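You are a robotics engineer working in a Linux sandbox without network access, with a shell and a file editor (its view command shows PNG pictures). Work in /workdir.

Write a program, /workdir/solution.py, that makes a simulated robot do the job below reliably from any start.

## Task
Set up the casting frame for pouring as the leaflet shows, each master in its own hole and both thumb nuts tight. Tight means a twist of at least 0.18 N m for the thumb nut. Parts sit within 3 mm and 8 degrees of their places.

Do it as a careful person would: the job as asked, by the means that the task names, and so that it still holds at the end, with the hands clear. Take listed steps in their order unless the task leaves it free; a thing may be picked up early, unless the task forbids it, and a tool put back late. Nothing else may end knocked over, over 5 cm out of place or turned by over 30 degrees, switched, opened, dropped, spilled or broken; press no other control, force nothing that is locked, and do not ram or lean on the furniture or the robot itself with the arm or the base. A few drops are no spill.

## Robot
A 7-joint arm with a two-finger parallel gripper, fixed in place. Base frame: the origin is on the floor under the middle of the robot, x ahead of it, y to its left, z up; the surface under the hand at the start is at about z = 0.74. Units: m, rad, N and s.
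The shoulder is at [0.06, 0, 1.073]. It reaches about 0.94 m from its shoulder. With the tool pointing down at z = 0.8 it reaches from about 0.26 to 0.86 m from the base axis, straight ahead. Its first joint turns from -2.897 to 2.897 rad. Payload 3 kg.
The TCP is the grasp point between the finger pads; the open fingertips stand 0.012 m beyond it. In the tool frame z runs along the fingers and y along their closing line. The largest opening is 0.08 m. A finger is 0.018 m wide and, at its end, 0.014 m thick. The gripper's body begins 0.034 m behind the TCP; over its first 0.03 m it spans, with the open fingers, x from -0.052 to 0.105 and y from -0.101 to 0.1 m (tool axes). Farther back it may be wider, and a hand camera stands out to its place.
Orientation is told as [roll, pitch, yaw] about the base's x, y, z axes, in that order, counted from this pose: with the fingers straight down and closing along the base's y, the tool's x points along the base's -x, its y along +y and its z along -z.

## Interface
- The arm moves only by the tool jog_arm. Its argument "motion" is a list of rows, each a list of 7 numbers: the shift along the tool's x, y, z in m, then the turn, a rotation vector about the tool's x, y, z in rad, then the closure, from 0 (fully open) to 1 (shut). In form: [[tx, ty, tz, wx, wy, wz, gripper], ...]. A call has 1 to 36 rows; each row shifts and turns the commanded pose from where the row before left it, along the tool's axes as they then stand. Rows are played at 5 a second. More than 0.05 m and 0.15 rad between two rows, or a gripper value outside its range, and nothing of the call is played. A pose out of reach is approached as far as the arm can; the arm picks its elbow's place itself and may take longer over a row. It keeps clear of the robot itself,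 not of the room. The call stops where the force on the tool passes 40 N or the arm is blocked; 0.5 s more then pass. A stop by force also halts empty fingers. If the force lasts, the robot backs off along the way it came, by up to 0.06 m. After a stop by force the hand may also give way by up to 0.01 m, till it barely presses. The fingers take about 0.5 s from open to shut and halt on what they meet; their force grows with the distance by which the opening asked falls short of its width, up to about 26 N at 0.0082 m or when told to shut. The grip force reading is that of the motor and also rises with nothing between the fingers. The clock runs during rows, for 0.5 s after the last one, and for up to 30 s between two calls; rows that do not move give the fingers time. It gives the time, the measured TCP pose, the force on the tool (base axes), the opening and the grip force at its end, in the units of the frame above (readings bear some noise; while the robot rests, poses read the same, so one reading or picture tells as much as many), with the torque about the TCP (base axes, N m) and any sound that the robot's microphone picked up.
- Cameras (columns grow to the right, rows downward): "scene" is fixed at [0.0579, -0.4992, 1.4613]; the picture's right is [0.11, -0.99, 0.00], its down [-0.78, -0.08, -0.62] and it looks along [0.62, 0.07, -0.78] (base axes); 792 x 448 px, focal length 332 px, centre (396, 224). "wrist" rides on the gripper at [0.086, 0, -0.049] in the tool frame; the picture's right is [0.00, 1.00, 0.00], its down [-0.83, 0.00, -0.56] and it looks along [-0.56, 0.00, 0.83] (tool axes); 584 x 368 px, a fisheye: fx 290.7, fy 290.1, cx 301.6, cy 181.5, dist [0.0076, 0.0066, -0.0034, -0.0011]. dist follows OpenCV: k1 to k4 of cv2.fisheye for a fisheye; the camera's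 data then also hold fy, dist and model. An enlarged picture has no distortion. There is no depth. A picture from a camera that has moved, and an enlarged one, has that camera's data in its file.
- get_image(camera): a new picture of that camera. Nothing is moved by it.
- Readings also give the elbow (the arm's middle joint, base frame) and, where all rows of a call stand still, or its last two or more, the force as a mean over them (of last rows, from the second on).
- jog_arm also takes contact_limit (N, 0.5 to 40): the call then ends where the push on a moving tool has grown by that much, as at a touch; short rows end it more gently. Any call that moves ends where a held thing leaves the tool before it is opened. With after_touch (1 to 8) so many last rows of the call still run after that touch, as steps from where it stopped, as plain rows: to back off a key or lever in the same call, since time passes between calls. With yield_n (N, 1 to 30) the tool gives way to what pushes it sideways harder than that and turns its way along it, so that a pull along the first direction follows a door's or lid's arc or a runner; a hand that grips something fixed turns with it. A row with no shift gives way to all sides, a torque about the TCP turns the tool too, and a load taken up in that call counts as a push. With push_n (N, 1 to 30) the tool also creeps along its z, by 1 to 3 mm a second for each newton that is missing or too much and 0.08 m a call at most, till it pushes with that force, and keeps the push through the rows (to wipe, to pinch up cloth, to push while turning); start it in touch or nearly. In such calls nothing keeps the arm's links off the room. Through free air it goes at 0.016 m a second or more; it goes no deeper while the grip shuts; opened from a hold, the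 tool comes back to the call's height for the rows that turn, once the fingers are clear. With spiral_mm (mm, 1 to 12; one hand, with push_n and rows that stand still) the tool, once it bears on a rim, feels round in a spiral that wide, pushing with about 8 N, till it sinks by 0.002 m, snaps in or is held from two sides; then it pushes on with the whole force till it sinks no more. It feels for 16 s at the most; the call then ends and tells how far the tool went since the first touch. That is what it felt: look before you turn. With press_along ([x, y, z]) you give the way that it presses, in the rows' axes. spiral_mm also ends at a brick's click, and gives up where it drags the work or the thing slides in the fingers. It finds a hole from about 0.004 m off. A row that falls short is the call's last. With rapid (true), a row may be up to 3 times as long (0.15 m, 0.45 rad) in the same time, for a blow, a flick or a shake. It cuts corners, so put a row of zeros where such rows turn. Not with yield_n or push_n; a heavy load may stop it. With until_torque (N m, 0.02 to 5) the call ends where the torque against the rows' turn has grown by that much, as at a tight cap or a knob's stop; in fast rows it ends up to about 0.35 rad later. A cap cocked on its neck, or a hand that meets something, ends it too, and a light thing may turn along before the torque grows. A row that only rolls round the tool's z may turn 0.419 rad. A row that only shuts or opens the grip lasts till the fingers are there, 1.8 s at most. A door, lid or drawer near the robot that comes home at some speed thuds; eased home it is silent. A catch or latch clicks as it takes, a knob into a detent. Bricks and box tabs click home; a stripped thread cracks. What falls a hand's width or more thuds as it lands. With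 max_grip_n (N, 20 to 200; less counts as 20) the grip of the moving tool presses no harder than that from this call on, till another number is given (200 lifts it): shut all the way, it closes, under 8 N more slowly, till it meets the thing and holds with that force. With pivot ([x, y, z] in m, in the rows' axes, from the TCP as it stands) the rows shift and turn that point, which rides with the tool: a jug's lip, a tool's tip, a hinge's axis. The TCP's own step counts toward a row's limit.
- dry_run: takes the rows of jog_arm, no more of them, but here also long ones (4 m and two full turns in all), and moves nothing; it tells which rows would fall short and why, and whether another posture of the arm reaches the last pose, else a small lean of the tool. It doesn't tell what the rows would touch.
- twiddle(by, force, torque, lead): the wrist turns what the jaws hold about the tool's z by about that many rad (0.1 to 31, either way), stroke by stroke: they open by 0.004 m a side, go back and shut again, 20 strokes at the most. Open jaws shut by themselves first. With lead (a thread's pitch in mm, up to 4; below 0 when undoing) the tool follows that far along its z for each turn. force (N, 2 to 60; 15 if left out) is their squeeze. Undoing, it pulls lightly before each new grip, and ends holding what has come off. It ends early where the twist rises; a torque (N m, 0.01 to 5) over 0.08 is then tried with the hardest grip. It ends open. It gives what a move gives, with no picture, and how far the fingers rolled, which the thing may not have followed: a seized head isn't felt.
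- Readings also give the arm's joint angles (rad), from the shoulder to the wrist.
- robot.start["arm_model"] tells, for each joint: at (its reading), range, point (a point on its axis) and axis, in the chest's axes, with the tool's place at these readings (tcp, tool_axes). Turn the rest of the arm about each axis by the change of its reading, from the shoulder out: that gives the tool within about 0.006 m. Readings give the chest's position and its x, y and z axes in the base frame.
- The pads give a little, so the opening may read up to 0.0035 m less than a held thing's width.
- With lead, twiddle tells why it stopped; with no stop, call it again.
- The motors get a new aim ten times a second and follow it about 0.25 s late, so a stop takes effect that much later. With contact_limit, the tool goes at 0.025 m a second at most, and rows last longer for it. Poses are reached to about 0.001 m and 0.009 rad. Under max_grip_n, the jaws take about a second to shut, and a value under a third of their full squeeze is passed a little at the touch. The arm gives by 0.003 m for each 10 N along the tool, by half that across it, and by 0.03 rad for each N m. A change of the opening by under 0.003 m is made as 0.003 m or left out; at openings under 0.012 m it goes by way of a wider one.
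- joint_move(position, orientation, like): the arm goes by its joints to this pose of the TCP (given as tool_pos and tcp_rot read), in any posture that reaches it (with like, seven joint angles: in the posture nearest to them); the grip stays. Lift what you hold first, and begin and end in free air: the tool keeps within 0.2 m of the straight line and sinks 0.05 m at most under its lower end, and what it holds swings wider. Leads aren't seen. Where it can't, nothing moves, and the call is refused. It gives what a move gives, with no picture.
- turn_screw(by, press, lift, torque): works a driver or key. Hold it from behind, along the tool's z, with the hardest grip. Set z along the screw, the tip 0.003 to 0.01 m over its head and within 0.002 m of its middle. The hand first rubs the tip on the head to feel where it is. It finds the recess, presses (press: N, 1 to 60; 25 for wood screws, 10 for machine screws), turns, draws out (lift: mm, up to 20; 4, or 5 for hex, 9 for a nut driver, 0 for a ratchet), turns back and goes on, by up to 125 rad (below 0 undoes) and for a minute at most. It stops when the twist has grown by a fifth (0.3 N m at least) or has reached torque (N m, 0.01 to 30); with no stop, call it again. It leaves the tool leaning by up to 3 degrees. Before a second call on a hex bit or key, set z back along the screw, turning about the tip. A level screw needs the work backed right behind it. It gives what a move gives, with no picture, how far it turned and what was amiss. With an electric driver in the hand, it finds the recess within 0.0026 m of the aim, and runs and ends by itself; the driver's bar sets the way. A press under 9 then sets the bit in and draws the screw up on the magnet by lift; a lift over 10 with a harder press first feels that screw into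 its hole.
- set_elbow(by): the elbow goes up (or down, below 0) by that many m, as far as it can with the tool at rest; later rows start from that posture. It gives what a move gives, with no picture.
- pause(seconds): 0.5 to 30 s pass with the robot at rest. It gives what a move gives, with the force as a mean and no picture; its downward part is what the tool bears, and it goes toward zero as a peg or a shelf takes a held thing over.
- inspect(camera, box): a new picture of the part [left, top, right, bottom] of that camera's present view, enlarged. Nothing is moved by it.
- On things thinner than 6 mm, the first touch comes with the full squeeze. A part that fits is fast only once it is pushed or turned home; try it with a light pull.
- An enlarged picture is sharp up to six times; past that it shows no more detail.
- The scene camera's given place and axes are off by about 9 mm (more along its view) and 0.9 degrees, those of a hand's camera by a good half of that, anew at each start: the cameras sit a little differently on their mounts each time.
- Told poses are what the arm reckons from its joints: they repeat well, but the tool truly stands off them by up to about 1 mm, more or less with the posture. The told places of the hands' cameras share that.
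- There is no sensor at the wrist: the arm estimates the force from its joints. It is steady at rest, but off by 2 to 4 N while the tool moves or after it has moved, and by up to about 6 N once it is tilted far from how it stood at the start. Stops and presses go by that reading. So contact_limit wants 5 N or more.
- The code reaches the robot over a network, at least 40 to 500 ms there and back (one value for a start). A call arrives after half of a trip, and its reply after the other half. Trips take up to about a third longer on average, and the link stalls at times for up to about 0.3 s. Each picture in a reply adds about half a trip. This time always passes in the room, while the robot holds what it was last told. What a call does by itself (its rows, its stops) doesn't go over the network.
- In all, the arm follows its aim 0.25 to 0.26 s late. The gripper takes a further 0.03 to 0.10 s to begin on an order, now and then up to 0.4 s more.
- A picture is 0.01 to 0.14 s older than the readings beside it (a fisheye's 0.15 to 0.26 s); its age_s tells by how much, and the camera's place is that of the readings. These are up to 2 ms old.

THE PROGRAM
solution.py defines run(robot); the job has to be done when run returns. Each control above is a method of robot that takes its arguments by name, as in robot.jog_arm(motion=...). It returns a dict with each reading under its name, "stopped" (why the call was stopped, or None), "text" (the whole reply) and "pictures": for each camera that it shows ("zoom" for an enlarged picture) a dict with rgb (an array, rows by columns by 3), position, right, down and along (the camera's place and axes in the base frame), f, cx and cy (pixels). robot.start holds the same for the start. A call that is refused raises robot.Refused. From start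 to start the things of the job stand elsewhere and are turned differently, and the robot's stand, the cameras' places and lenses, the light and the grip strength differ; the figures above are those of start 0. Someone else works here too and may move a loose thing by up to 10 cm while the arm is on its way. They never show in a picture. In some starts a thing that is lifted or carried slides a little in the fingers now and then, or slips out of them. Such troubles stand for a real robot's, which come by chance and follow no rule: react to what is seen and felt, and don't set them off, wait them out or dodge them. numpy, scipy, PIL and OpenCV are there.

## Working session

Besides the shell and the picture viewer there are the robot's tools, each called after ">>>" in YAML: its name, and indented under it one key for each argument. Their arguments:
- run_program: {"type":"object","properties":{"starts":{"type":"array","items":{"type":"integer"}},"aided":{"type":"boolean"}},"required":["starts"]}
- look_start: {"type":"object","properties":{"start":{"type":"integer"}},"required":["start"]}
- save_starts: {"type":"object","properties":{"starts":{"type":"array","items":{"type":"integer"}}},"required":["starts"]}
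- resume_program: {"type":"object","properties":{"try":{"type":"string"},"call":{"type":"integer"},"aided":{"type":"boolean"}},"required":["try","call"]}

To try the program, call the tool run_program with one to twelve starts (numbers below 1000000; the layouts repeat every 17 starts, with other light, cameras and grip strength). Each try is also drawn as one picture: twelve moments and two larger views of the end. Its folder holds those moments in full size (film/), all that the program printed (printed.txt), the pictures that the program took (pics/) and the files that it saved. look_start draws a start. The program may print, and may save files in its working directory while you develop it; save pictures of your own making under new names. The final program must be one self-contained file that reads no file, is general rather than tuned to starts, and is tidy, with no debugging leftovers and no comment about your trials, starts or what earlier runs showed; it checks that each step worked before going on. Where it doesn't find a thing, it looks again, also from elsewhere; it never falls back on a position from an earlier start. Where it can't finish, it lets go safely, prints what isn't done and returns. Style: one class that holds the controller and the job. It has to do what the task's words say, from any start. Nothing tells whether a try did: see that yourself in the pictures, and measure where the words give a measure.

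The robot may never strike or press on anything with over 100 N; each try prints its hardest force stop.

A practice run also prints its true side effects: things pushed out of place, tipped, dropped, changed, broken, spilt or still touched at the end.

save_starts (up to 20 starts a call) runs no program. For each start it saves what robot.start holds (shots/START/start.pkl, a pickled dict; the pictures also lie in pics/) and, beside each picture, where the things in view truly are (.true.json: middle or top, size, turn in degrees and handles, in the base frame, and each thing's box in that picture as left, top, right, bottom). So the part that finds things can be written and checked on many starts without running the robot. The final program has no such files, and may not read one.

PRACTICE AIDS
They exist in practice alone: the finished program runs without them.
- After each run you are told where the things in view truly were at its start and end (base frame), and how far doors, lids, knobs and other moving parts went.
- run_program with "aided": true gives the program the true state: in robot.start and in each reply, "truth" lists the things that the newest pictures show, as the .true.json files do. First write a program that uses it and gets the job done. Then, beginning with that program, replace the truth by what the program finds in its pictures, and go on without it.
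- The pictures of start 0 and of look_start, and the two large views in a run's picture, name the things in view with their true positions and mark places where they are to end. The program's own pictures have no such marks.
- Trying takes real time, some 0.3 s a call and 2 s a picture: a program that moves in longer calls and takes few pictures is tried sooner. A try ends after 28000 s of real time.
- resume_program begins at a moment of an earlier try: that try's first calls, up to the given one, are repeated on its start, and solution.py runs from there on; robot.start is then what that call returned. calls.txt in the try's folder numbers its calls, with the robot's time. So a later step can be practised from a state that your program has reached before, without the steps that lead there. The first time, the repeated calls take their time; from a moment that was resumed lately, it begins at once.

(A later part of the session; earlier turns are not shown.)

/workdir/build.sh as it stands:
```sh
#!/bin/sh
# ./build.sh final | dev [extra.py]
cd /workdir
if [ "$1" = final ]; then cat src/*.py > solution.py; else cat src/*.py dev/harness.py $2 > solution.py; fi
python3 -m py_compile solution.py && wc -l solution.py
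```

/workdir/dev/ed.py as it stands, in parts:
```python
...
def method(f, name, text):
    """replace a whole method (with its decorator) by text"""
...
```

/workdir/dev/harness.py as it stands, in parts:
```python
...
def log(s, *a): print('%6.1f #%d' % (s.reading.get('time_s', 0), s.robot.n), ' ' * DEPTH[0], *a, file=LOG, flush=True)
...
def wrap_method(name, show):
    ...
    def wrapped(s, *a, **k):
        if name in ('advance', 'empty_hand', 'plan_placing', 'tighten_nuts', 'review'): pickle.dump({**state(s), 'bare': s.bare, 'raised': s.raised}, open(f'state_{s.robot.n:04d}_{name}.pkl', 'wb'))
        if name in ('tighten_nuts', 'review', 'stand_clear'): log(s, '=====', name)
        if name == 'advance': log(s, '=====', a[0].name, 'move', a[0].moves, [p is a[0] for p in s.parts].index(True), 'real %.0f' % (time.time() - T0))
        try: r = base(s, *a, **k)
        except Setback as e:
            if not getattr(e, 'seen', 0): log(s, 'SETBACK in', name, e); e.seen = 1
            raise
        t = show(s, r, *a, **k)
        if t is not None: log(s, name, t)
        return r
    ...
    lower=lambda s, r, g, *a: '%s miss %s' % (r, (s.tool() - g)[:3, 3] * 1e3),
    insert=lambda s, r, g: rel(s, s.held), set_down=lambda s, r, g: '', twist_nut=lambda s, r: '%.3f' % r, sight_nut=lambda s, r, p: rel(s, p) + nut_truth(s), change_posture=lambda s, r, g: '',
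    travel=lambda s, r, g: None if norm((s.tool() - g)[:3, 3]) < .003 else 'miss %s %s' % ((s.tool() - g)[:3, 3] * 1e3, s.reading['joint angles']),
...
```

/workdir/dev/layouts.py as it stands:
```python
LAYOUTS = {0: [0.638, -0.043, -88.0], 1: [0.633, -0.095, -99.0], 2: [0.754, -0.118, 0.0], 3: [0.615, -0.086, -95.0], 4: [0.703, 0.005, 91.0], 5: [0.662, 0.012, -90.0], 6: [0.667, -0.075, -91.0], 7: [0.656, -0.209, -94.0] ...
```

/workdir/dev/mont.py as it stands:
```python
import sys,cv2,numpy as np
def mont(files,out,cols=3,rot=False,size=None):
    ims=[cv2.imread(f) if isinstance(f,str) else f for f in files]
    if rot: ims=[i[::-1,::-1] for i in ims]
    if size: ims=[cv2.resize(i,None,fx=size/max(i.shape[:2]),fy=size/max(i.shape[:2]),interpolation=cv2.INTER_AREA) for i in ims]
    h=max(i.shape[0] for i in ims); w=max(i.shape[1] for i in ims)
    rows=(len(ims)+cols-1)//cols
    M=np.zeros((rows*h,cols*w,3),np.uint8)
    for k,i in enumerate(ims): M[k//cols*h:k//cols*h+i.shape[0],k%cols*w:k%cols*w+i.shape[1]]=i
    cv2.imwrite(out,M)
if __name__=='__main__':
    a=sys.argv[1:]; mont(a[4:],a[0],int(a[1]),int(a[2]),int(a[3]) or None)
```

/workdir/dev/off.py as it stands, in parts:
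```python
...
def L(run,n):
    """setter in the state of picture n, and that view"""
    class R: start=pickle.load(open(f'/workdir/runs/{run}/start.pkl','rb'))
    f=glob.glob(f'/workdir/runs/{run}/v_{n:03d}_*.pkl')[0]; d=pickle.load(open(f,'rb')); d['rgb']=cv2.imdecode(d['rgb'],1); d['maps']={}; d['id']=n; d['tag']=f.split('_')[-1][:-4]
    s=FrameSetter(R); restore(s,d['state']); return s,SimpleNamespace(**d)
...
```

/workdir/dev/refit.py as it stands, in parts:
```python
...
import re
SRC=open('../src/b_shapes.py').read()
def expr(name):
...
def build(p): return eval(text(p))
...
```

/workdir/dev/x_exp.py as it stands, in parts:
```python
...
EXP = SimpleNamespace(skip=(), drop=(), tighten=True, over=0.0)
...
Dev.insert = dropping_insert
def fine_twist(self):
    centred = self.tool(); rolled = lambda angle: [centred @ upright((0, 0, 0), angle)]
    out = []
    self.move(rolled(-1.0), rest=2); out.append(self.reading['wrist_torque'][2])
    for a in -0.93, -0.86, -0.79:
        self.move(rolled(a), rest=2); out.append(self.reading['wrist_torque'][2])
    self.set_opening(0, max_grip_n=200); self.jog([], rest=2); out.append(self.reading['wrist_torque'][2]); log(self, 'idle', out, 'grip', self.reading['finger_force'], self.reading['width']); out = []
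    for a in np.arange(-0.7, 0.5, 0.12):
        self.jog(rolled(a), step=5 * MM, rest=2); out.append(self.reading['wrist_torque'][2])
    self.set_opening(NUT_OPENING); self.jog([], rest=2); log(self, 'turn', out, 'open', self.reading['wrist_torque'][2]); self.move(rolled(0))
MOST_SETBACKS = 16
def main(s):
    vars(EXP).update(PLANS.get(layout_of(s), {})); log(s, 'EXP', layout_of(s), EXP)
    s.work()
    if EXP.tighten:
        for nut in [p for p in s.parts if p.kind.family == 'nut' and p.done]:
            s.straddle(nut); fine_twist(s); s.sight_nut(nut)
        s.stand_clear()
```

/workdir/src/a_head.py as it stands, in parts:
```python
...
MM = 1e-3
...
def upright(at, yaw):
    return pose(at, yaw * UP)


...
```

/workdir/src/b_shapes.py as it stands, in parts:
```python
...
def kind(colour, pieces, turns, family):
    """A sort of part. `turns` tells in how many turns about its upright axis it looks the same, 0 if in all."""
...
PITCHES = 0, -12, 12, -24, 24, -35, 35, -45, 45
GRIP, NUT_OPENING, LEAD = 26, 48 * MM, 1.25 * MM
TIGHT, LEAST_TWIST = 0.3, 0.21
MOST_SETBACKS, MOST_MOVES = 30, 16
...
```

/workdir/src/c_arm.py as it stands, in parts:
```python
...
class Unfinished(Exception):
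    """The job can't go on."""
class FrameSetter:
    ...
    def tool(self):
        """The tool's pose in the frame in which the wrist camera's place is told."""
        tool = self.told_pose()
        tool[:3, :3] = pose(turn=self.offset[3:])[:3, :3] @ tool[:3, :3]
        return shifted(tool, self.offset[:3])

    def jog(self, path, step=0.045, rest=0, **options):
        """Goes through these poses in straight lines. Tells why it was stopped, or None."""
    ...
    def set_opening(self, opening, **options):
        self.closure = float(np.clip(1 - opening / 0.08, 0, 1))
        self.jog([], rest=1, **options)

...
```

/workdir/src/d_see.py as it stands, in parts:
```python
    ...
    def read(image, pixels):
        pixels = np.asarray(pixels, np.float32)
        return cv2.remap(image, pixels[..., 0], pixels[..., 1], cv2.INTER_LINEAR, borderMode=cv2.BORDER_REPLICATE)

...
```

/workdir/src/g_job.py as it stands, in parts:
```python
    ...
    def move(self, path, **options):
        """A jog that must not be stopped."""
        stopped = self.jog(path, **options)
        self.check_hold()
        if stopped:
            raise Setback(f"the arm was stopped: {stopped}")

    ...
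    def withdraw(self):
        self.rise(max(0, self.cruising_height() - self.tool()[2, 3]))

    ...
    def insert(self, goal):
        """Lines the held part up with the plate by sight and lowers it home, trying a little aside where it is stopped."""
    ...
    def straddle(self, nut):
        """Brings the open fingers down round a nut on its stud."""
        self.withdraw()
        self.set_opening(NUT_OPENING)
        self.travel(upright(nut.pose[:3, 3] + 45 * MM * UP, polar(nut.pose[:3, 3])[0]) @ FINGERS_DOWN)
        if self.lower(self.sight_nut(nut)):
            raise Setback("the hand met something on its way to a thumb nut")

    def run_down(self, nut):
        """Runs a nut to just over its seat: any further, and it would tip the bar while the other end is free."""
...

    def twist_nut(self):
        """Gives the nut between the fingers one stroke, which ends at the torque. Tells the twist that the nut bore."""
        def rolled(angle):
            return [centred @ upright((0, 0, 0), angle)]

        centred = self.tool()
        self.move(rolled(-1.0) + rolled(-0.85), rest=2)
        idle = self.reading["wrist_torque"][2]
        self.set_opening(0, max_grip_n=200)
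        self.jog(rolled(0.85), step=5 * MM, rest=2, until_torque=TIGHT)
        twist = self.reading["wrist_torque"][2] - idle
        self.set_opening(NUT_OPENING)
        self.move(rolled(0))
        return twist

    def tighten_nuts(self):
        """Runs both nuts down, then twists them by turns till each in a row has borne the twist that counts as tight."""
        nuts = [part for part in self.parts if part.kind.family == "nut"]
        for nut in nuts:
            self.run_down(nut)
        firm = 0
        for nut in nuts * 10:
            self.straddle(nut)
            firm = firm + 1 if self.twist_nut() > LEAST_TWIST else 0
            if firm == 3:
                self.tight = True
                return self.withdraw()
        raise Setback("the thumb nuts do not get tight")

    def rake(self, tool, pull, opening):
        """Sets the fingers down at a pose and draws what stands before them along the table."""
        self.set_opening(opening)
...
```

```bash
cd /workdir && grep "twist_nut\|sight_nut\|jog_arm" runs/017_start2/log.txt | awk '$1>1135' | cut -c1-200 | sed "s/TRUE \[('casti', 0.74, 0,/T/; s/('clamp', 0.821, 0, [-0-9.]*),//; s/'thumb',//g" | head -70; grep twist_nut runs/017_start2/log.txt | awk '{printf "%s ",$NF}' | fold -w 200; echo; tail -22 runs/017_start2/log.txt | cut -c1-300
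```

```text
1139.1 #506  sight_nut [-1.4 0.9 1.4 y-0.0 t0.2] T 0.0),  ( 0.834, 0, -85.0), ( 0.834, 0, 154.0)]
1155.8 #513       ! jog_arm  force: [0.1, 0.4, 0.0] wrist_torque: [-0.1, -0.16, -0.14] width: 0.0292
1158.9 #515  twist_nut -0.340
1164.4 #519  sight_nut [-1.8 0.9 1.2 y-0.0 t0.7] T 0.0),  ( 0.834, 0, -85.0), ( 0.834, 0, 56.0)]
1181.1 #526       ! jog_arm  force: [1.8, 1.8, 0.8] wrist_torque: [-0.05, -0.23, 0.03] width: 0.0288
1184.2 #528  twist_nut 0.070
1189.4 #532  sight_nut [-1.7 1.3 1.1 y0.0 t0.2] T 0.0),  ( 0.833, 0, 175.0), ( 0.834, 0, 56.0)]
1206.4 #539       ! jog_arm  force: [2.0, 1.7, 0.1] wrist_torque: [-0.4, -0.17, 0.18] width: 0.0284
1209.4 #541  twist_nut 0.140
1214.7 #545  sight_nut [-2.4 2.2 0.9 y-0.0 t0.5] T 0.0),  ( 0.833, 0, 175.0), ( 0.833, 0, -43.0)]
1226.3 #552       ! jog_arm stopped in row 4: the torque grew by the amount asked; the c force: [0.4, 1.1, 0.9] wrist_torque: [-0.27, -0.07, -0.12] width: 0.0284
1229.0 #554  twist_nut -0.110
1234.1 #558  sight_nut [-2.0 2.4 0.5 y-0.0 t0.2] T 0.0),  ( 0.833, 0, 164.0), ( 0.833, 0, -43.0)]
1251.7 #565       ! jog_arm  force: [-1.5, 0.2, -0.2] wrist_torque: [-0.07, -0.18, 0.14] width: 0.0284
1254.7 #567  twist_nut 0.060
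1260.0 #571  sight_nut [-2.7 2.8 1.0 y0.0 t0.5] T 0.0),  ( 0.833, 0, 164.0), ( 0.833, 0, -138.0)]
1272.0 #578       ! jog_arm stopped in row 7: the torque grew by the amount asked; the c force: [-0.1, 0.9, -0.4] wrist_torque: [-0.23, -0.36, 0.07] width: 0.0292
1274.5 #580  twist_nut 0.050
1279.8 #584  sight_nut [-2.8 2.6 0.3 y0.0 t0.2] T 0.0),  ( 0.833, 0, 146.0), ( 0.833, 0, -138.0)]
1291.9 #591       ! jog_arm stopped in row 6: the torque grew by the amount asked; the c force: [0.0, 0.2, 0.2] wrist_torque: [-0.04, 0.15, 0.0] width: 0.029
1294.3 #593  twist_nut -0.080
1299.6 #597  sight_nut [-3.1 3.5 0.9 y0.0 t0.5] T 0.0),  ( 0.833, 0, 146.0), ( 0.833, 0, -156.0)]
1317.2 #604       ! jog_arm stopped in row 22: the torque grew by the amount asked; the  force: [-0.9, 0.5, 0.1] wrist_torque: [-0.07, -0.2, 0.11] width: 0.0284
1319.5 #606  twist_nut -0.010
1324.5 #610  sight_nut [-3.1 3.2 0.3 y0.0 t0.3] T 0.0),  ( 0.833, 0, 76.0), ( 0.833, 0, -155.0)]
1334.9 #617       ! jog_arm stopped in row 2: the torque grew by the amount asked; the c force: [-1.7, 1.2, 0.5] wrist_torque: [-0.13, -0.23, 0.03] width: 0.0284
1338.0 #619  twist_nut -0.140
1343.1 #623  sight_nut [-3.5 3.9 0.7 y0.0 t0.4] T 0.0),  ( 0.833, 0, 76.0), ( 0.833, 0, -158.0)]
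1354.6 #630       ! jog_arm stopped in row 3: the torque grew by the amount asked; the c force: [-1.3, 1.5, -0.4] wrist_torque: [-0.46, -0.37, -0.06] width: 0.0284
1357.4 #632  twist_nut -0.140
1362.7 #636  sight_nut [-3.5 3.7 0.5 y0.0 t0.3] T 0.0),  ( 0.833, 0, 76.0), ( 0.833, 0, -158.0)]
1373.4 #643       ! jog_arm stopped in row 2: the torque grew by the amount asked; the c force: [-0.8, 1.0, -0.2] wrist_torque: [-0.29, -0.19, -0.3] width: 0.0284
1376.3 #645  twist_nut -0.360
1381.6 #649  sight_nut [-4.1 4.3 0.5 y0.0 t0.4] T 0.0),  ( 0.833, 0, 76.0), ( 0.833, 0, -159.0)]
1393.2 #656       ! jog_arm stopped in row 5: the torque grew by the amount asked; the c force: [-0.5, 0.6, -0.1] wrist_torque: [-0.09, -0.27, -0.29] width: 0.0284
1395.8 #658  twist_nut -0.260
1401.1 #662  sight_nut [-3.8 4.1 0.4 y-0.0 t0.2] T 0.0),  ( 0.833, 0, 76.0), ( 0.833, 0, -159.0)]
1412.4 #669       ! jog_arm stopped in row 3: the torque grew by the amount asked; the c force: [-1.0, 1.7, -1.4] wrist_torque: [-0.41, -0.19, -0.25] width: 0.0284
1415.3 #671  twist_nut -0.340
1420.5 #675  sight_nut [-4.7 4.7 0.7 y0.0 t0.4] T 0.0),  ( 0.833, 0, 76.0), ( 0.833, 0, -160.0)]
1432.0 #682       ! jog_arm stopped in row 3: the torque grew by the amount asked; the c force: [-2.5, 1.8, 1.3] wrist_torque: [-0.33, -0.18, 0.06] width: 0.0284
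1435.0 #684  twist_nut 0.050
1440.2 #688  sight_nut [-4.1 4.7 -0.1 y0.0 t0.3] T 0.0),  ( 0.833, 0, 76.0), ( 0.833, 0, -160.0)]
1451.5 #695       ! jog_arm stopped in row 3: the torque grew by the amount asked; the c force: [-0.9, 1.1, -1.2] wrist_torque: [-0.46, -0.31, -0.22] width: 0.0284
1454.4 #697  twist_nut -0.360
1459.9 #701  sight_nut [-4.7 4.8 0.8 y0.0 t0.5] T 0.0),  ( 0.833, 0, 76.0), ( 0.833, 0, -161.0)]
1472.1 #708       ! jog_arm stopped in row 4: the torque grew by the amount asked; the c force: [0.6, 0.4, -0.6] wrist_torque: [-0.37, -0.09, -0.25] width: 0.0284
1474.8 #710  twist_nut -0.400
1480.1 #714  sight_nut [-4.4 5.0 0.4 y-0.0 t0.2] T 0.0),  ( 0.833, 0, 76.0), ( 0.833, 0, -160.0)]
1491.5 #721       ! jog_arm stopped in row 3: the torque grew by the amount asked; the c force: [-0.5, 1.3, -0.2] wrist_torque: [-0.33, -0.15, -0.04] width: 0.0284
1494.4 #723  twist_nut -0.070
1499.9 #727  sight_nut [-5.3 5.2 0.6 y0.0 t0.5] T 0.0),  ( 0.833, 0, 76.0), ( 0.833, 0, -161.0)]
1511.3 #734       ! jog_arm stopped in row 6: the torque grew by the amount asked; the c force: [-0.1, 1.2, 0.4] wrist_torque: [-0.27, -0.08, -0.2] width: 0.0284
1514.1 #736  twist_nut -0.240
1519.4 #740  sight_nut [-4.7 5.5 0.3 y-0.0 t0.2] T 0.0),  ( 0.833, 0, 70.0), ( 0.833, 0, -161.0)]
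1530.5 #747       ! jog_arm stopped in row 3: the torque grew by the amount asked; the c force: [-1.6, 0.7, -0.6] wrist_torque: [-0.07, -0.2, -0.29] width: 0.0284
1533.4 #749  twist_nut -0.200
1538.7 #753  sight_nut [-5.4 5.3 0.8 y0.0 t0.5] T 0.0),  ( 0.833, 0, 70.0), ( 0.833, 0, -160.0)]
1550.8 #760       ! jog_arm stopped in row 7: the torque grew by the amount asked; the c force: [0.7, 1.5, 0.2] wrist_torque: [-0.27, -0.12, -0.14] width: 0.0284
1553.3 #762  twist_nut -0.290
1601.3 #788  sight_nut [-0.9 1.2 0.7 y0.0 t0.6] T 0.0),  ( 0.833, 0, 68.0), ( 0.833, 0, -160.0)]
1607.1 #793  sight_nut [-0.4 1.4 0.4 y-0.0 t0.2] T 0.0),  ( 0.833, 0, 68.0), ( 0.833, 0, -160.0)]
1613.4 #798  sight_nut [-1.3 1.4 1.1 y0.0 t1.1] T 0.0),  ( 0.833, 0, 68.0), ( 0.833, 0, -160.0)]
1619.3 #803  sight_nut [-0.7 1.2 0.5 y0.0 t0.5] T 0.0),  ( 0.833, 0, 68.0), ( 0.833, 0, -160.0)]
1625.8 #808  sight_nut [-0.2 1.0 0.5 y0.0 t0.2] T 0.0),  ( 0.833, 0, 68.0), ( 0.833, 0, -160.0)]
1636.7 #815       ! jog_arm stopped in row 3: the torque grew by the amount asked; the c force: [-0.7, 0.6, 0.7] wrist_torque: [0.0, -0.11, -0.12] width: 0.0284
1639.5 #817  twist_nut -0.160
1644.9 #821  sight_nut [-0.9 1.0 0.8 y0.0 t0.6] T 0.0),  ( 0.833, 0, 68.0), ( 0.833, 0, -160.0)]
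1656.4 #828       ! jog_arm stopped in row 2: the torque grew by the amount asked; the c force: [0.8, 1.1, -0.6] wrist_torque: [-0.31, -0.14, -0.3] width: 0.0292
1659.2 #830  twist_nut -0.440
-0.340 0.070 0.140 -0.110 0.060 0.050 -0.080 -0.010 -0.140 -0.140 -0.360 -0.260 -0.340 0.050 -0.360 -0.400 -0.070 -0.240 -0.200 -0.290 -0.160 -0.440 -0.160 -0.280 -0.330 -0.100 -0.120 0.160 -0.250 0.0
40 -0.140 -0.100 -0.300 -0.290 -0.160 0.170 -0.160 -0.070 -0.350 -0.250 -0.230 -0.190 -0.230 -0.140 -0.370 -0.120 -0.200 0.140 -0.340 0.090 -0.390 -0.110 -0.400 -0.100 -0.180 0.020 -0.430 -0.080 -0.36
0 -0.280 -0.250 -0.300 -0.210 -0.050 -0.280 -0.320 -0.200 -0.160 -0.300 0.060 -0.450 0.080 -0.320 -0.270 -0.050 -0.290 -0.230 -0.180 -0.270 0.120 -0.270 0.020 -0.240 0.000 -0.320 -0.080 -0.320 0.050 -
0.400 -0.040 -0.160 -0.230 -0.270 -0.150 -0.100 -0.150 0.000 -0.170 -0.260 0.070 -0.410 -0.020 -0.470 0.210 -0.100 0.230 -0.280 0.060 -0.250 0.030 -0.280 -0.050 -0.140 -0.180 -0.360 0.070 -0.210 -0.10
0 -0.350 0.050 -0.320 -0.060 -0.410 -0.200 -0.410 -0.280 0.020 -0.370 -0.240 0.050 -0.080 0.080 -0.170 -0.010 -0.120 -0.190 0.020 -0.100 -0.230 -0.030 -0.050 -0.200 -0.210 -0.080 -0.180 -0.240 -0.280 
-0.290 0.040 -0.160 -0.100 -0.070 -0.250 -0.400 -0.170 -0.240 -0.280 0.000 -0.180 -0.120 -0.270 0.060 -0.390 -0.090 -0.360 -0.090 -0.140 0.100 -0.420 0.080 -0.430 -0.230 -0.310 -0.060 -0.230 0.000 -0.
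290 0.080 -0.350 -0.280 -0.300 -0.240 -0.060 -0.090 -0.340 -0.420 -0.180 0.050 -0.340 0.060 -0.290 -0.200 -0.260 0.110 -0.200 -0.020 -0.120 -0.180 -0.360 -0.150 -0.210 0.080 -0.180 0.210 -0.370 0.230 
-0.280 0.020 -0.170 -0.290 0.020 0.150 -0.050 0.080 -0.170 -0.240 -0.330 -0.140 -0.220 0.150 -0.120 0.100 -0.380 0.130 -0.170 -0.090 -0.210 -0.020 -0.240 -0.270 -0.380 0.000 0.020 -0.100 -0.230 -0.150
 -0.230 -0.090 -0.290 0.120 0.040 0.030 -0.040 0.000 -0.170 -0.170 -0.210 0.200 -0.250 -0.140 -0.210 -0.040 -0.240 -0.150 -0.140 -0.190 -0.290 0.100 -0.200 -0.060 -0.400 0.050 -0.190 -0.140 -0.220 -0.
170 -0.200 0.030 -0.170 -0.310 -0.270 0.010 -0.270 0.030 -0.520 -0.060 -0.250 0.190 -0.270 0.020 -0.200 0.270 -0.010 -0.150 -0.210 0.080 -0.110 -0.100 -0.170 0.110 -0.180 -0.100 -0.230 -0.210 -0.060 -
0.160 -0.340 -0.060 -0.330 0.350 -0.360 -0.050 -0.150 0.010 -0.220 -0.030 -0.270 -0.030 -0.370 -0.100 -0.230 -0.030 -0.210 0.090 -0.250 0.020 -0.090 -0.130 -0.200 0.130 
8357.7 #5292  SETBACK in tighten_nuts the thumb nuts do not get tight
8357.7 #5292  ===== stand_clear
8360.4 #5294  empty_hand 
8362.4 #5295  stand_clear long wall [-0.6 -0.3 -0.2 y0.1 t0.1] long wall [-0.3 0.1 0.1 y0.1 t0.4] short wall [-0.3 0.8 -0.7 y0.0 t0.3] short wall [0.1 0.2 -0.8 y0.1 t0.3] clamp bar [-0.4 0.2 -0.2 y0.2 t0.2] thumb nut [-2.5 3.7 0.3 y0.0 t0.4] thumb nut [-2.8 3.0 0.3 y-0.0 t0.2]
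8366.9 #5299  fit v693 0.90 moved [-0.2 0.1 0.1 y-0.0 t0.2]
8366.9 #5299  sight_nut [-2.7 3.8 0.4 y-0.0 t0.2] TRUE [('casti', 0.74, 0, 4.0), ('clamp', 0.821, 0, 4.0), ('thumb', 0.833, 0, 64.0), ('thumb', 0.833, 0, -156.0)]
8372.4 #5303  lower False miss [ 0.1  0.  -0. ]
8380.8 #5309  idle [0.22, 0.06, 0.09, 0.1, 0.06] grip 42.2 0.0284
8397.8 #5321  turn [0.49, 0.48, 0.41, -0.09, 0.48, 0.43, 0.26, 0.12, 0.38, 0.64] open 0.15
8399.0 #5323  fit v694 0.88 moved [-0.6 0.7 0.3 y0.0 t0.1]
8399.0 #5323  sight_nut [-3.3 4.5 0.7 y-0.0 t0.1] TRUE [('casti', 0.74, 0, 4.0), ('clamp', 0.821, 0, 4.0), ('thumb', 0.833, 0, 64.0), ('thumb', 0.833, 0, -157.0)]
8404.6 #5327  fit v695 0.91 moved [-0.6 0.2 0.3 y-0.0 t0.2]
8404.6 #5327  sight_nut [-3.3 3.2 0.5 y-0.0 t0.2] TRUE [('casti', 0.74, 0, 4.0), ('clamp', 0.821, 0, 4.0), ('thumb', 0.833, 0, 64.0), ('thumb', 0.833, 0, -157.0)]
8410.2 #5331  lower False miss [-0.4  0.2 -0.4]
8419.1 #5337  idle [0.07, 0.1, 0.22, 0.12, 0.29] grip 42.2 0.029
8436.3 #5349  turn [0.5, 0.25, 0.2, 0.76, 0.44, 0.3, -0.1, 0.53, 0.63, 0.35] open 0.27
8437.5 #5351  fit v696 0.91 moved [-0.2 0.7 -0.4 y-0.1 t0.4]
8437.5 #5351  sight_nut [-3.6 4.0 0.2 y-0.0 t0.4] TRUE [('casti', 0.74, 0, 4.0), ('clamp', 0.821, 0, 4.0), ('thumb', 0.833, 0, 64.0), ('thumb', 0.833, 0, -157.0)]
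8437.5 #5351  ===== stand_clear
8440.4 #5353  empty_hand 
8442.4 #5354  stand_clear long wall [-0.6 -0.3 -0.2 y0.1 t0.1] long wall [-0.3 0.1 0.1 y0.1 t0.4] short wall [-0.3 0.8 -0.7 y0.0 t0.3] short wall [0.1 0.2 -0.8 y0.1 t0.3] clamp bar [-0.4 0.2 -0.2 y0.2 t0.2] thumb nut [-3.3 4.5 0.7 y-0.0 t0.1] thumb nut [-3.6 4.0 0.2 y-0.0 t0.4]
8442.4 #5354  END real 6101
```

```bash
cd /workdir && grep "! jog_arm" runs/017_start2/log.txt | awk '$1>1320' | sed 's/.*stopped in row \([0-9]*\): the torque.*/\1/; s/.*jog_arm  force.*/none/' | sort -n | uniq -c | tr '\n' ';'; echo; grep -n "twiddle" runs/01[0-5]*/log.txt | grep -v "twiddle  force" | cut -c1-220 | head -30
```

```text
      3 none;    108 2;    162 3;      6 4;      1 5;      1 6;      1 7;      1 8;     14 9;     12 10;      1 18;      1 19;      1 27;
runs/015_start3/log.txt:669:3409.2 #1744       ! twiddle the grip shut on nothing force: [1.0, -2.0, 0.6] wrist_torque: [0.03, -0.02, 0.02] width: 0.0 fingers rolled: 10.297
```

View /workdir/runs/017_start7/film.png

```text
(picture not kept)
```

```bash
cd /workdir && python3 - <<'E'
import sys; sys.path.insert(0,'/workdir/dev'); from ed import *
method('g_job.py','twist_nut','''
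    def twist_nut(self):
        """Turns the nut between the fingers with the hardest grip, which slips once the nut is tight, and tries it.

        Tells whether the nut then stood the torque at once.
        """
        def rolled(*angles):
            return [centred @ upright((0, 0, 0), angle) for angle in angles]

        centred = self.tool()
        self.move(rolled(-1.3), rest=1)
        self.set_opening(0, max_grip_n=200)
        self.move(rolled(1.2), rest=1)
        self.set_opening(NUT_OPENING)
        self.move(rolled(-0.6, -0.45), rest=1)
        self.set_opening(0)
        stopped = self.jog(rolled(0.25), step=5 * MM, until_torque=TIGHT) or ""
        self.set_opening(NUT_OPENING)
        return "torque" in stopped
''')
method('g_job.py','tighten_nuts','''
    def tighten_nuts(self):
        """Runs both nuts down and twists them by turns: often enough to close their gaps, and till both stand the torque."""
        nuts = [part for part in self.parts if part.kind.family == "nut"]
        for nut in nuts:
            self.run_down(nut)
        for count in range(1, 9):
            firm = []
            for nut in nuts:
                self.straddle(nut)
                firm.append(self.twist_nut())
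            if all(firm) and count >= 3:
                self.tight = True
                return self.withdraw()
        raise Unfinished("the thumb nuts do not stand the torque")
''')
sub('b_shapes.py','GRIP, NUT_OPENING, LEAD = 26, 48 * MM, 1.25 * MM\nTIGHT, LEAST_TWIST = 0.3, 0.21','GRIP, TIGHT, NUT_OPENING, LEAD = 26, 0.27, 48 * MM, 1.25 * MM')
h=open('/workdir/dev/harness.py').read()
h=h.replace("twist_nut=lambda s, r: '%.3f' % r","twist_nut=lambda s, r: r")
h=h.replace("        if name == 'advance': log(","        if name in ('advance', 'twist_nut') and time.time() - T0 > BUDGET: raise Unfinished('the time for this trial is up')\n        if name == 'advance': log(")
h+="BUDGET = 3000\n"
open('/workdir/dev/harness.py','w').write(h)
E
grep -n "def jog" -A16 src/c_arm.py | head -5; sed -n '/def twist_nut/,/def rake/p' src/g_job.py
```

```text
44:    def jog(self, path, step=0.045, rest=0, **options):
45-        """Goes through these poses in straight lines. Tells why it was stopped, or None."""
46-        rows, here = [], self.tool()
47-        for goal in path:
48-            move = inverse(here) @ goal
    def twist_nut(self):
        """Turns the nut between the fingers with the hardest grip, which slips once the nut is tight, and tries it.

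        Tells whether the nut then stood the torque at once.
        """
        def rolled(*angles):
            return [centred @ upright((0, 0, 0), angle) for angle in angles]

        centred = self.tool()
        self.move(rolled(-1.3), rest=1)
        self.set_opening(0, max_grip_n=200)
        self.move(rolled(1.2), rest=1)
        self.set_opening(NUT_OPENING)
        self.move(rolled(-0.6, -0.45), rest=1)
        self.set_opening(0)
        stopped = self.jog(rolled(0.25), step=5 * MM, until_torque=TIGHT) or ""
        self.set_opening(NUT_OPENING)
        return "torque" in stopped

    def tighten_nuts(self):
        """Runs both nuts down and twists them by turns: often enough to close their gaps, and till both stand the torque."""
        nuts = [part for part in self.parts if part.kind.family == "nut"]
        for nut in nuts:
            self.run_down(nut)
        for count in range(1, 9):
            firm = []
            for nut in nuts:
                self.straddle(nut)
                firm.append(self.twist_nut())
            if all(firm) and count >= 3:
                self.tight = True
                return self.withdraw()
        raise Unfinished("the thumb nuts do not stand the torque")

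    def rake(self, tool, pull, opening):
```

```bash
cd /workdir && cat > dev/plans.py <<'E'
PLANS = {5: dict(skip=('master',), drop=('wall', 'bar', 'nut')), 8: dict(skip=('wall', 'bar', 'nut', 'mushroom', 'pawn'), tighten=False, drop=('master',))}
E
python3 - <<'E'
t=open('/workdir/dev/x_exp.py').read()
a=t.index('def fine_twist'); b=t.index('MOST_SETBACKS')
t=t[:a]+t[b:]; t=t[:t.index('    if EXP.tighten:\n        for nut')]
open('/workdir/dev/x_exp.py','w').write(t)
E
cat > dev/mk.sh <<'E'
cd /workdir; cat dev/layouts.py dev/plans.py dev/x_exp.py > dev/x_all.py; ./build.sh dev dev/x_all.py; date
E
sh dev/mk.sh
```

```text
1831 solution.py
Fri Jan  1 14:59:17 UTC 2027
```

>>> run_program:
  starts: [5,8]
  aided: true

```text
start 5: the program ran to its end; ended at 1027 s after 453 calls; force stops 0; side effects: none; picture: runs/018_start5/film.png
truly, at the start (base frame, m): casting plate middle [0.662, 0.012, 0.794], turned -90.0 degrees; locating cone middle [0.808, -0.177, 0.754], turned -7.0 degrees; owl master middle [0.711, -0.381, 0.77], turned -104.0 degrees; cat master middle [0.82, 0.038, 0.768], turned 178.0 degrees; rabbit master middle [0.754, -0.172, 0.767], turned 79.0 degrees; penguin master middle [0.521, -0.36, 0.767], turned -77.0 degrees; mushroom master middle [0.522, 0.008, 0.765], turned -35.0 degrees; pawn master middle [0.516, -0.064, 0.769], turned -99.0 degrees; locating cone middle [0.698, -0.251, 0.754], turned -103.0 degrees; long wall middle [0.659, 0.33, 0.782], turned -103.0 degrees; short wall middle [0.566, 0.351, 0.782], turned -103.0 degrees; long wall middle [0.706, 0.319, 0.782], turned -103.0 degrees; short wall middle [0.612, 0.34, 0.782], turned -103.0 degrees; clamp bar middle [0.434, -0.218, 0.746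], turned 52.0 degrees; thumb nut middle [0.776, 0.149, 0.747], turned 65.0 degrees; thumb nut middle [0.552, 0.109, 0.747], turned -62.0 degrees
truly, at the end (base frame, m): casting plate middle [0.662, 0.012, 0.794], turned -90.0 degrees; locating cone middle [0.808, -0.177, 0.754], turned -7.0 degrees; owl master middle [0.711, -0.381, 0.77], turned -104.0 degrees; cat master middle [0.82, 0.038, 0.768], turned 178.0 degrees; rabbit master middle [0.754, -0.172, 0.767], turned 79.0 degrees; penguin master middle [0.521, -0.36, 0.767], turned -77.0 degrees; mushroom master middle [0.522, 0.008, 0.765], turned -35.0 degrees; pawn master middle [0.516, -0.064, 0.769], turned -99.0 degrees; locating cone middle [0.698, -0.251, 0.754], turned -103.0 degrees; long wall middle [0.707, 0.012, 0.785], turned -90.0 degrees; short wall middle [0.566, 0.351, 0.782], turned -103.0 degrees; long wall middle [0.741, 0.32, 0.756], turned -101.0 degrees; short wall middle [0.612, 0.34, 0.782], turned -103.0 degrees; clamp bar middle [0.434, -0.218, 0.746], turned 52.0 degrees; thumb nut middle [0.552, 0.109, 0.747], turned -62.0 degrees; master holder middle [0.605, -0.255, 0.748], turned -90.0 degrees
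Trying again: the long wall slipped out of the fingers.
Trying again: the long wall slipped out of the fingers.
Trying again: there is no way to grasp the long wall.
Trying again: there is no way to grasp the long wall.
Trying again: there is no way to grasp the long wall.
Trying again: there is no way to grasp the long wall.
Trying again: there is no way to grasp the long wall.
Trying again: there is no way to grasp the long wall.
Trying again: there is no way to grasp the long wall.
Trying again: there is no way to grasp the long wall.
Stopped, since the long wall could not be put in its place. Not done: placing the cone, placing the mushroom, placing the penguin, placing the pawn, placing the cone, placing the rabbit, placing the owl, placing the cat, placing the long wall, placing the short wall, placing the short wall, placing the clamp bar, placing the thumb nut, placing the thumb nut, tightening the nuts.

start 8: the program ran to its end; ended at 640 s after 316 calls; force stops 0; side effects: none; picture: runs/018_start8/film.png
truly, at the start (base frame, m): casting plate middle [0.532, 0.5, 0.794], turned -42.0 degrees; locating cone middle [0.73, 0.479, 0.754], turned 5.0 degrees; owl master middle [0.913, 0.214, 0.77], turned -169.0 degrees; cat master middle [0.483, 0.373, 0.768], turned 2.0 degrees; rabbit master middle [0.598, 0.212, 0.749], turned -4.0 degrees; penguin master middle [0.443, 0.214, 0.767], turned 160.0 degrees; mushroom master middle [0.508, 0.123, 0.765], turned -82.0 degrees; pawn master middle [0.439, 0.328, 0.769], turned 47.0 degrees; locating cone middle [0.615, 0.065, 0.754], turned 122.0 degrees; long wall middle [0.283, 0.628, 0.782], turned -77.0 degrees; short wall middle [0.19, 0.606, 0.782], turned -77.0 degrees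; long wall middle [0.33, 0.639, 0.782], turned -77.0 degrees; short wall middle [0.236, 0.617, 0.782], turned -77.0 degrees; clamp bar middle [0.761, 0.357, 0.746], turned -56.0 degrees; thumb nut middle [0.665, 0.555, 0.747], turned -135.0 degrees; thumb nut middle [0.338, 0.422, 0.747], turned 28.0 degrees
truly, at the end (base frame, m): casting plate middle [0.532, 0.5, 0.794], turned -42.0 degrees; locating cone middle [0.759, 0.396, 0.753], turned 156.0 degrees; owl master middle [0.913, 0.214, 0.77], turned -169.0 degrees; cat master middle [0.483, 0.373, 0.768], turned 2.0 degrees; rabbit master middle [0.598, 0.212, 0.749], turned -4.0 degrees; penguin master middle [0.443, 0.214, 0.767], turned 160.0 degrees; mushroom master middle [0.508, 0.123, 0.765], turned -82.0 degrees; pawn master middle [0.439, 0.328, 0.769], turned 47.0 degrees; locating cone middle [0.615, 0.065, 0.754], turned 122.0 degrees; long wall middle [0.283, 0.628, 0.782], turned -77.0 degrees; short wall middle [0.19, 0.606, 0.782], turned -77.0 degrees; long wall middle [0.33, 0.639, 0.782], turned -77.0 degrees; short wall middle [0.236, 0.617, 0.782], turned -77.0 degrees; clamp bar middle [0.761, 0.357, 0.746], turned -56.0 degrees; thumb nut middle [0.665, 0.555, 0.747], turned -135.0 degrees; thumb nut middle [0.338, 0.422, 0.747], turned 28.0 degrees
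Trying again: the cone slipped out of the fingers.
Trying again: there is no way to grasp the cone.
Trying again: there is no way to grasp the cone.
Trying again: there is no way to grasp the cone.
Trying again: there is no way to grasp the cone.
Trying again: there is no way to grasp the cone.
Trying again: there is no way to grasp the cone.
Trying again: there is no way to grasp the cone.
Trying again: there is no way to grasp the cone.
Stopped, since the cone could not be put in its place. Not done: placing the cone, placing the mushroom, placing the penguin, placing the pawn, placing the cone, placing the rabbit, placing the owl, placing the cat, placing the long wall, placing the long wall, placing the short wall, placing the short wall, placing the clamp bar, placing the thumb nut, placing the thumb nut, tightening the nuts.
```

```bash
cd /workdir && cut -c1-200 runs/018_start5/log.txt | grep -v " lower False\| fit v\|fit_plate" | head -48; cut -c1-200 runs/018_start8/log.txt | grep -v " lower False\| fit v\|fit_plate" | head -30; ls runs/018_start5/v_*locate* | tail -5;  ls runs/018_start8/v_*locate* | tail -5
```

```text
   0.0 #0  EXP 5 namespace(skip=('master',), drop=('wall', 'bar', 'nut'), tighten=True, over=0.0)
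   2.0 #2  empty_hand 
  44.7 #22  calibrate True n8 mount [2.2 2.6 3.1] [5.1 5.3 2.6] plate [661.7 12.2 740.3 y-89.5 t0.0]
  74.9 #42  spot_parts leaflet [863.1 67.7 740.3 y-87.7 t0.1] missing []
  74.9 #42  ===== long wall move 0 8 real 75
 114.7 #48  fit_anew v21 [659.3 330.0 747.6 y77.1 t0.6] 0.83
 114.7 #48  plan_placing at [ 0.  0. 68.] pitch 0 w 6.0 goal [706.1 11.4 749.1 y90.3 t0.0]
 134.8 #58  pick width 5.4 force [-0.3, -0.5, -2.6] [-0.1 -0.  68.5] [-0.  -0.3  0. ]
 137.6 #59  rise 109.4
 138.9 #60  DROPPING long wall
 143.5 #62  SETBACK in advance the long wall slipped out of the fingers
 147.1 #64  empty_hand 
 186.9 #84  spot_parts leaflet [863.5 67.7 740.3 y-87.7 t0.1] missing []
 186.9 #84  ===== long wall move 1 8 real 146
 214.9 #90  fit_anew v35 [658.2 325.3 754.4 y77.5 t4.4] 0.88
 214.9 #90  plan_placing at [ 9.  0. 68.] pitch 0 w 6.0 goal [706.6 12.4 749.1 y90.4 t0.0]
 233.6 #100  pick width 5.8 force [-0.5, 0.5, -2.8] [ 8.7  0.  68.1] [ 0.  -0.1  0. ]
 237.9 #102  measure_held [ 8.6  0.1 68.1] [ 0.  -0.2 -0. ] TRUE d[ 0.3 -0.6  0.5] tilt 1 vs 0
 246.4 #108  measure_held [ 8.6  0.2 68.1] [ 0.  -0.2  0. ] TRUE d[ 0.3 -0.6  1.4] tilt 0 vs 0
 253.8 #112  insert [-0.1 -0.4 1.0 y-0.0 t0.2]
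 259.1 #115  ===== long wall move 2 8 real 190
 270.0 #121  fit_anew v43 [707.1 12.4 750.0 y-89.6 t5.0] 0.91
 270.0 #121  is_home False [0.4 0.2 0.9 y0.0 t5.0]
 270.0 #121  plan_placing at [-9.  0. 68.] pitch 0 w 6.0 goal [707.0 12.8 749.1 y-89.6 t0.0]
 290.6 #131  pick width 5.8 force [1.0, 0.8, -2.6] [ 8.9  0.  67.5] [ -0.  -0. 180.]
 293.1 #133  measure_held [ 9.   0.1 67.5] [  0.    0.  179.9] TRUE d[ 0.6 -0.2  0.6] tilt 0 vs 0
 301.8 #139  measure_held [ 8.9  0.2 67.5] [  -0.    0. -180.] TRUE d[ 1.2 -0.4  1.2] tilt 0 vs 0
 309.2 #143  insert [0.6 0.1 0.7 y0.0 t0.3]
 314.6 #146  ===== long wall move 3 8 real 228
 325.5 #152  fit_anew v51 [706.7 11.7 750.1 y-89.6 t5.5] 0.89
 325.5 #152  is_home False [1.1 -0.1 1.1 y0.0 t5.5]
 325.5 #152  plan_placing at [ 0.  0. 72.] pitch 0 w 6.0 goal [706.7 12.8 749.1 y-89.6 t0.0]
 345.8 #162  pick width 5.4 force [-0.6, 1.3, -3.0] [-0.7  0.  71.6] [   0.2    0.  -180. ]
 348.3 #164  measure_held [-1.   0.2 71.7] [   0.5    0.1 -180. ] TRUE d[0.5 0.3 1.2] tilt 0 vs 0
 356.6 #170  measure_held [-0.8  0.2 71.7] [   0.4    0.1 -180. ] TRUE d[ 0.4 -0.4  1.4] tilt 0 vs 0
 364.0 #174  insert [-0.6 0.3 1.4 y0.1 t0.4]
 369.2 #177  ===== long wall move 4 8 real 263
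 380.2 #183  fit_anew v59 [706.8 12.5 749.4 y-89.5 t0.0] 0.92
 380.2 #183  is_home True [0.1 -0.1 0.3 y0.1 t0.0]
 380.2 #183  ===== long wall move 0 9 real 270
 392.5 #189  fit_anew v62 [705.7 319.6 747.2 y77.0 t0.2] 0.86
 392.5 #189  plan_placing at [ 0.  0. 68.] pitch 0 w 6.0 goal [615.9 12.0 749.1 y90.4 t0.0]
 409.6 #199  pick width 5.8 force [0.8, 0.3, -2.3] [ 0.6  0.  69.2] [ 0.   0.4 -0. ]
 412.7 #200  rise 110.3
 414.2 #201  DROPPING long wall
 418.6 #203  SETBACK in advance the long wall slipped out of the fingers
 422.4 #205  empty_hand 
 429.7 #206  travel miss [ 0.5 -0.8  3.5] [-0.597, 0.098, -0.103, 2.175, 0.003, 1.087, 0.0]
   0.0 #0  EXP 8 namespace(skip=('wall', 'bar', 'nut', 'mushroom', 'pawn'), drop=('master',), tighten=False, over=0.0)
   1.6 #2  empty_hand 
  50.3 #26  calibrate True n8 mount [-1.2  5.1  2.1] [ 3.  -4.5 -1.5] plate [532.4 499.5 739.7 y-42.4 t0.0]
  75.0 #46  spot_parts leaflet [695.0 591.2 739.7 y-46.1 t0.0] missing []
  75.0 #46  ===== cone move 0 0 real 75
 106.2 #52  fit_anew v23 [730.1 478.5 739.9 y25.1 t0.0] 0.91
 106.2 #52  plan_placing at [-1.8 -0.5 21.4] pitch 12 w 19.7 goal [585.3 476.3 749.7 y-27.4 t0.0]
 123.5 #62  pick width 18.9 force [1.5, -2.6, -0.5] [ 2.7 -0.  21.6] [ -1.8  11.5 -15.1]
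 126.3 #63  rise 124.4
 127.7 #64  DROPPING cone
 132.2 #66  SETBACK in advance the cone slipped out of the fingers
 134.9 #68  empty_hand 
 162.2 #89  spot_parts leaflet [695.0 591.2 739.7 y-46.1 t0.0] missing []
 162.2 #89  ===== cone move 1 0 real 137
 190.1 #95  fit_anew v37 [759.4 405.7 742.7 y-2.4 t47.2] 0.91
 190.1 #95  plan_parking cone None
 190.1 #95  SETBACK in advance there is no way to grasp the cone
 192.9 #97  empty_hand 
 217.8 #117  spot_parts leaflet [695.3 591.1 739.7 y-46.1 t0.0] missing []
 217.8 #117  ===== cone move 2 0 real 189
 249.5 #123  fit_anew v50 [759.5 405.6 742.5 y0.9 t46.5] 0.88
 249.5 #123  plan_parking cone None
 249.5 #123  SETBACK in advance there is no way to grasp the cone
 252.3 #125  empty_hand 
 277.4 #145  spot_parts leaflet [695.1 591.2 739.7 y-46.1 t0.0] missing []
 277.4 #145  ===== cone move 3 0 real 239
 304.1 #151  fit_anew v63 [759.4 405.6 742.8 y1.2 t46.9] 0.92
 304.1 #151  plan_parking cone None
 304.1 #151  SETBACK in advance there is no way to grasp the cone
 307.0 #153  empty_hand 
runs/018_start5/v_155_locate.pkl
runs/018_start5/v_156_locate.pkl
runs/018_start5/v_167_locate.pkl
runs/018_start5/v_168_locate.pkl
runs/018_start5/v_169_locate.pkl
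runs/018_start8/v_116_locate.pkl
runs/018_start8/v_117_locate.pkl
runs/018_start8/v_128_locate.pkl
runs/018_start8/v_129_locate.pkl
runs/018_start8/v_130_locate.pkl
```

```bash
cd /workdir && cut -c1-200 runs/018_start5/log.txt | grep -v " lower False\| fit v\|fit_plate" | sed -n 48,64p; cd dev; python3 - <<'E'
from off import *
ims=[]
for run,ids in ('018_start5',(167,168,169)),('018_start8',(128,129,130)),('018_start5',(43,44,45)):
    for n in ids:
        s,v=L(run,n); ims.append(cv2.resize(np.ascontiguousarray(v.rgb[...,::-1]),(450,450)))
cv2.imwrite('../m.png',np.vstack([np.hstack(ims[i:i+3]) for i in (0,3,6)]))
E
```

```text
 429.7 #206  travel miss [ 0.5 -0.8  3.5] [-0.597, 0.098, -0.103, 2.175, 0.003, 1.087, 0.0]
 463.0 #225  spot_parts leaflet [863.4 67.7 740.3 y-87.7 t0.1] missing []
 463.0 #225  ===== long wall move 1 9 real 335
 485.9 #226  travel miss [ 3.6 -0.6 -0.7] [0.082, 0.881, 0.508, 1.262, -0.511, 1.178, -0.78]
 495.4 #231  fit_anew v76 [706.5 326.7 768.8 y79.5 t109.3] 0.81
 495.4 #231  plan_parking long wall None
 495.4 #231  SETBACK in advance there is no way to grasp the long wall
 498.5 #233  empty_hand 
 531.8 #253  spot_parts leaflet [863.2 67.8 740.3 y-87.7 t0.1] missing []
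 531.8 #253  ===== long wall move 2 9 real 384
 561.8 #259  fit_anew v89 [706.9 326.8 769.9 y79.4 t110.7] 0.87
 561.8 #259  plan_parking long wall None
 561.8 #259  SETBACK in advance there is no way to grasp the long wall
 564.9 #261  empty_hand 
 599.3 #282  spot_parts leaflet [863.3 67.8 740.3 y-87.7 t0.1] missing []
 599.3 #282  ===== long wall move 3 9 real 434
 629.7 #288  fit_anew v102 [707.4 326.8 769.8 y79.4 t110.8] 0.86
```

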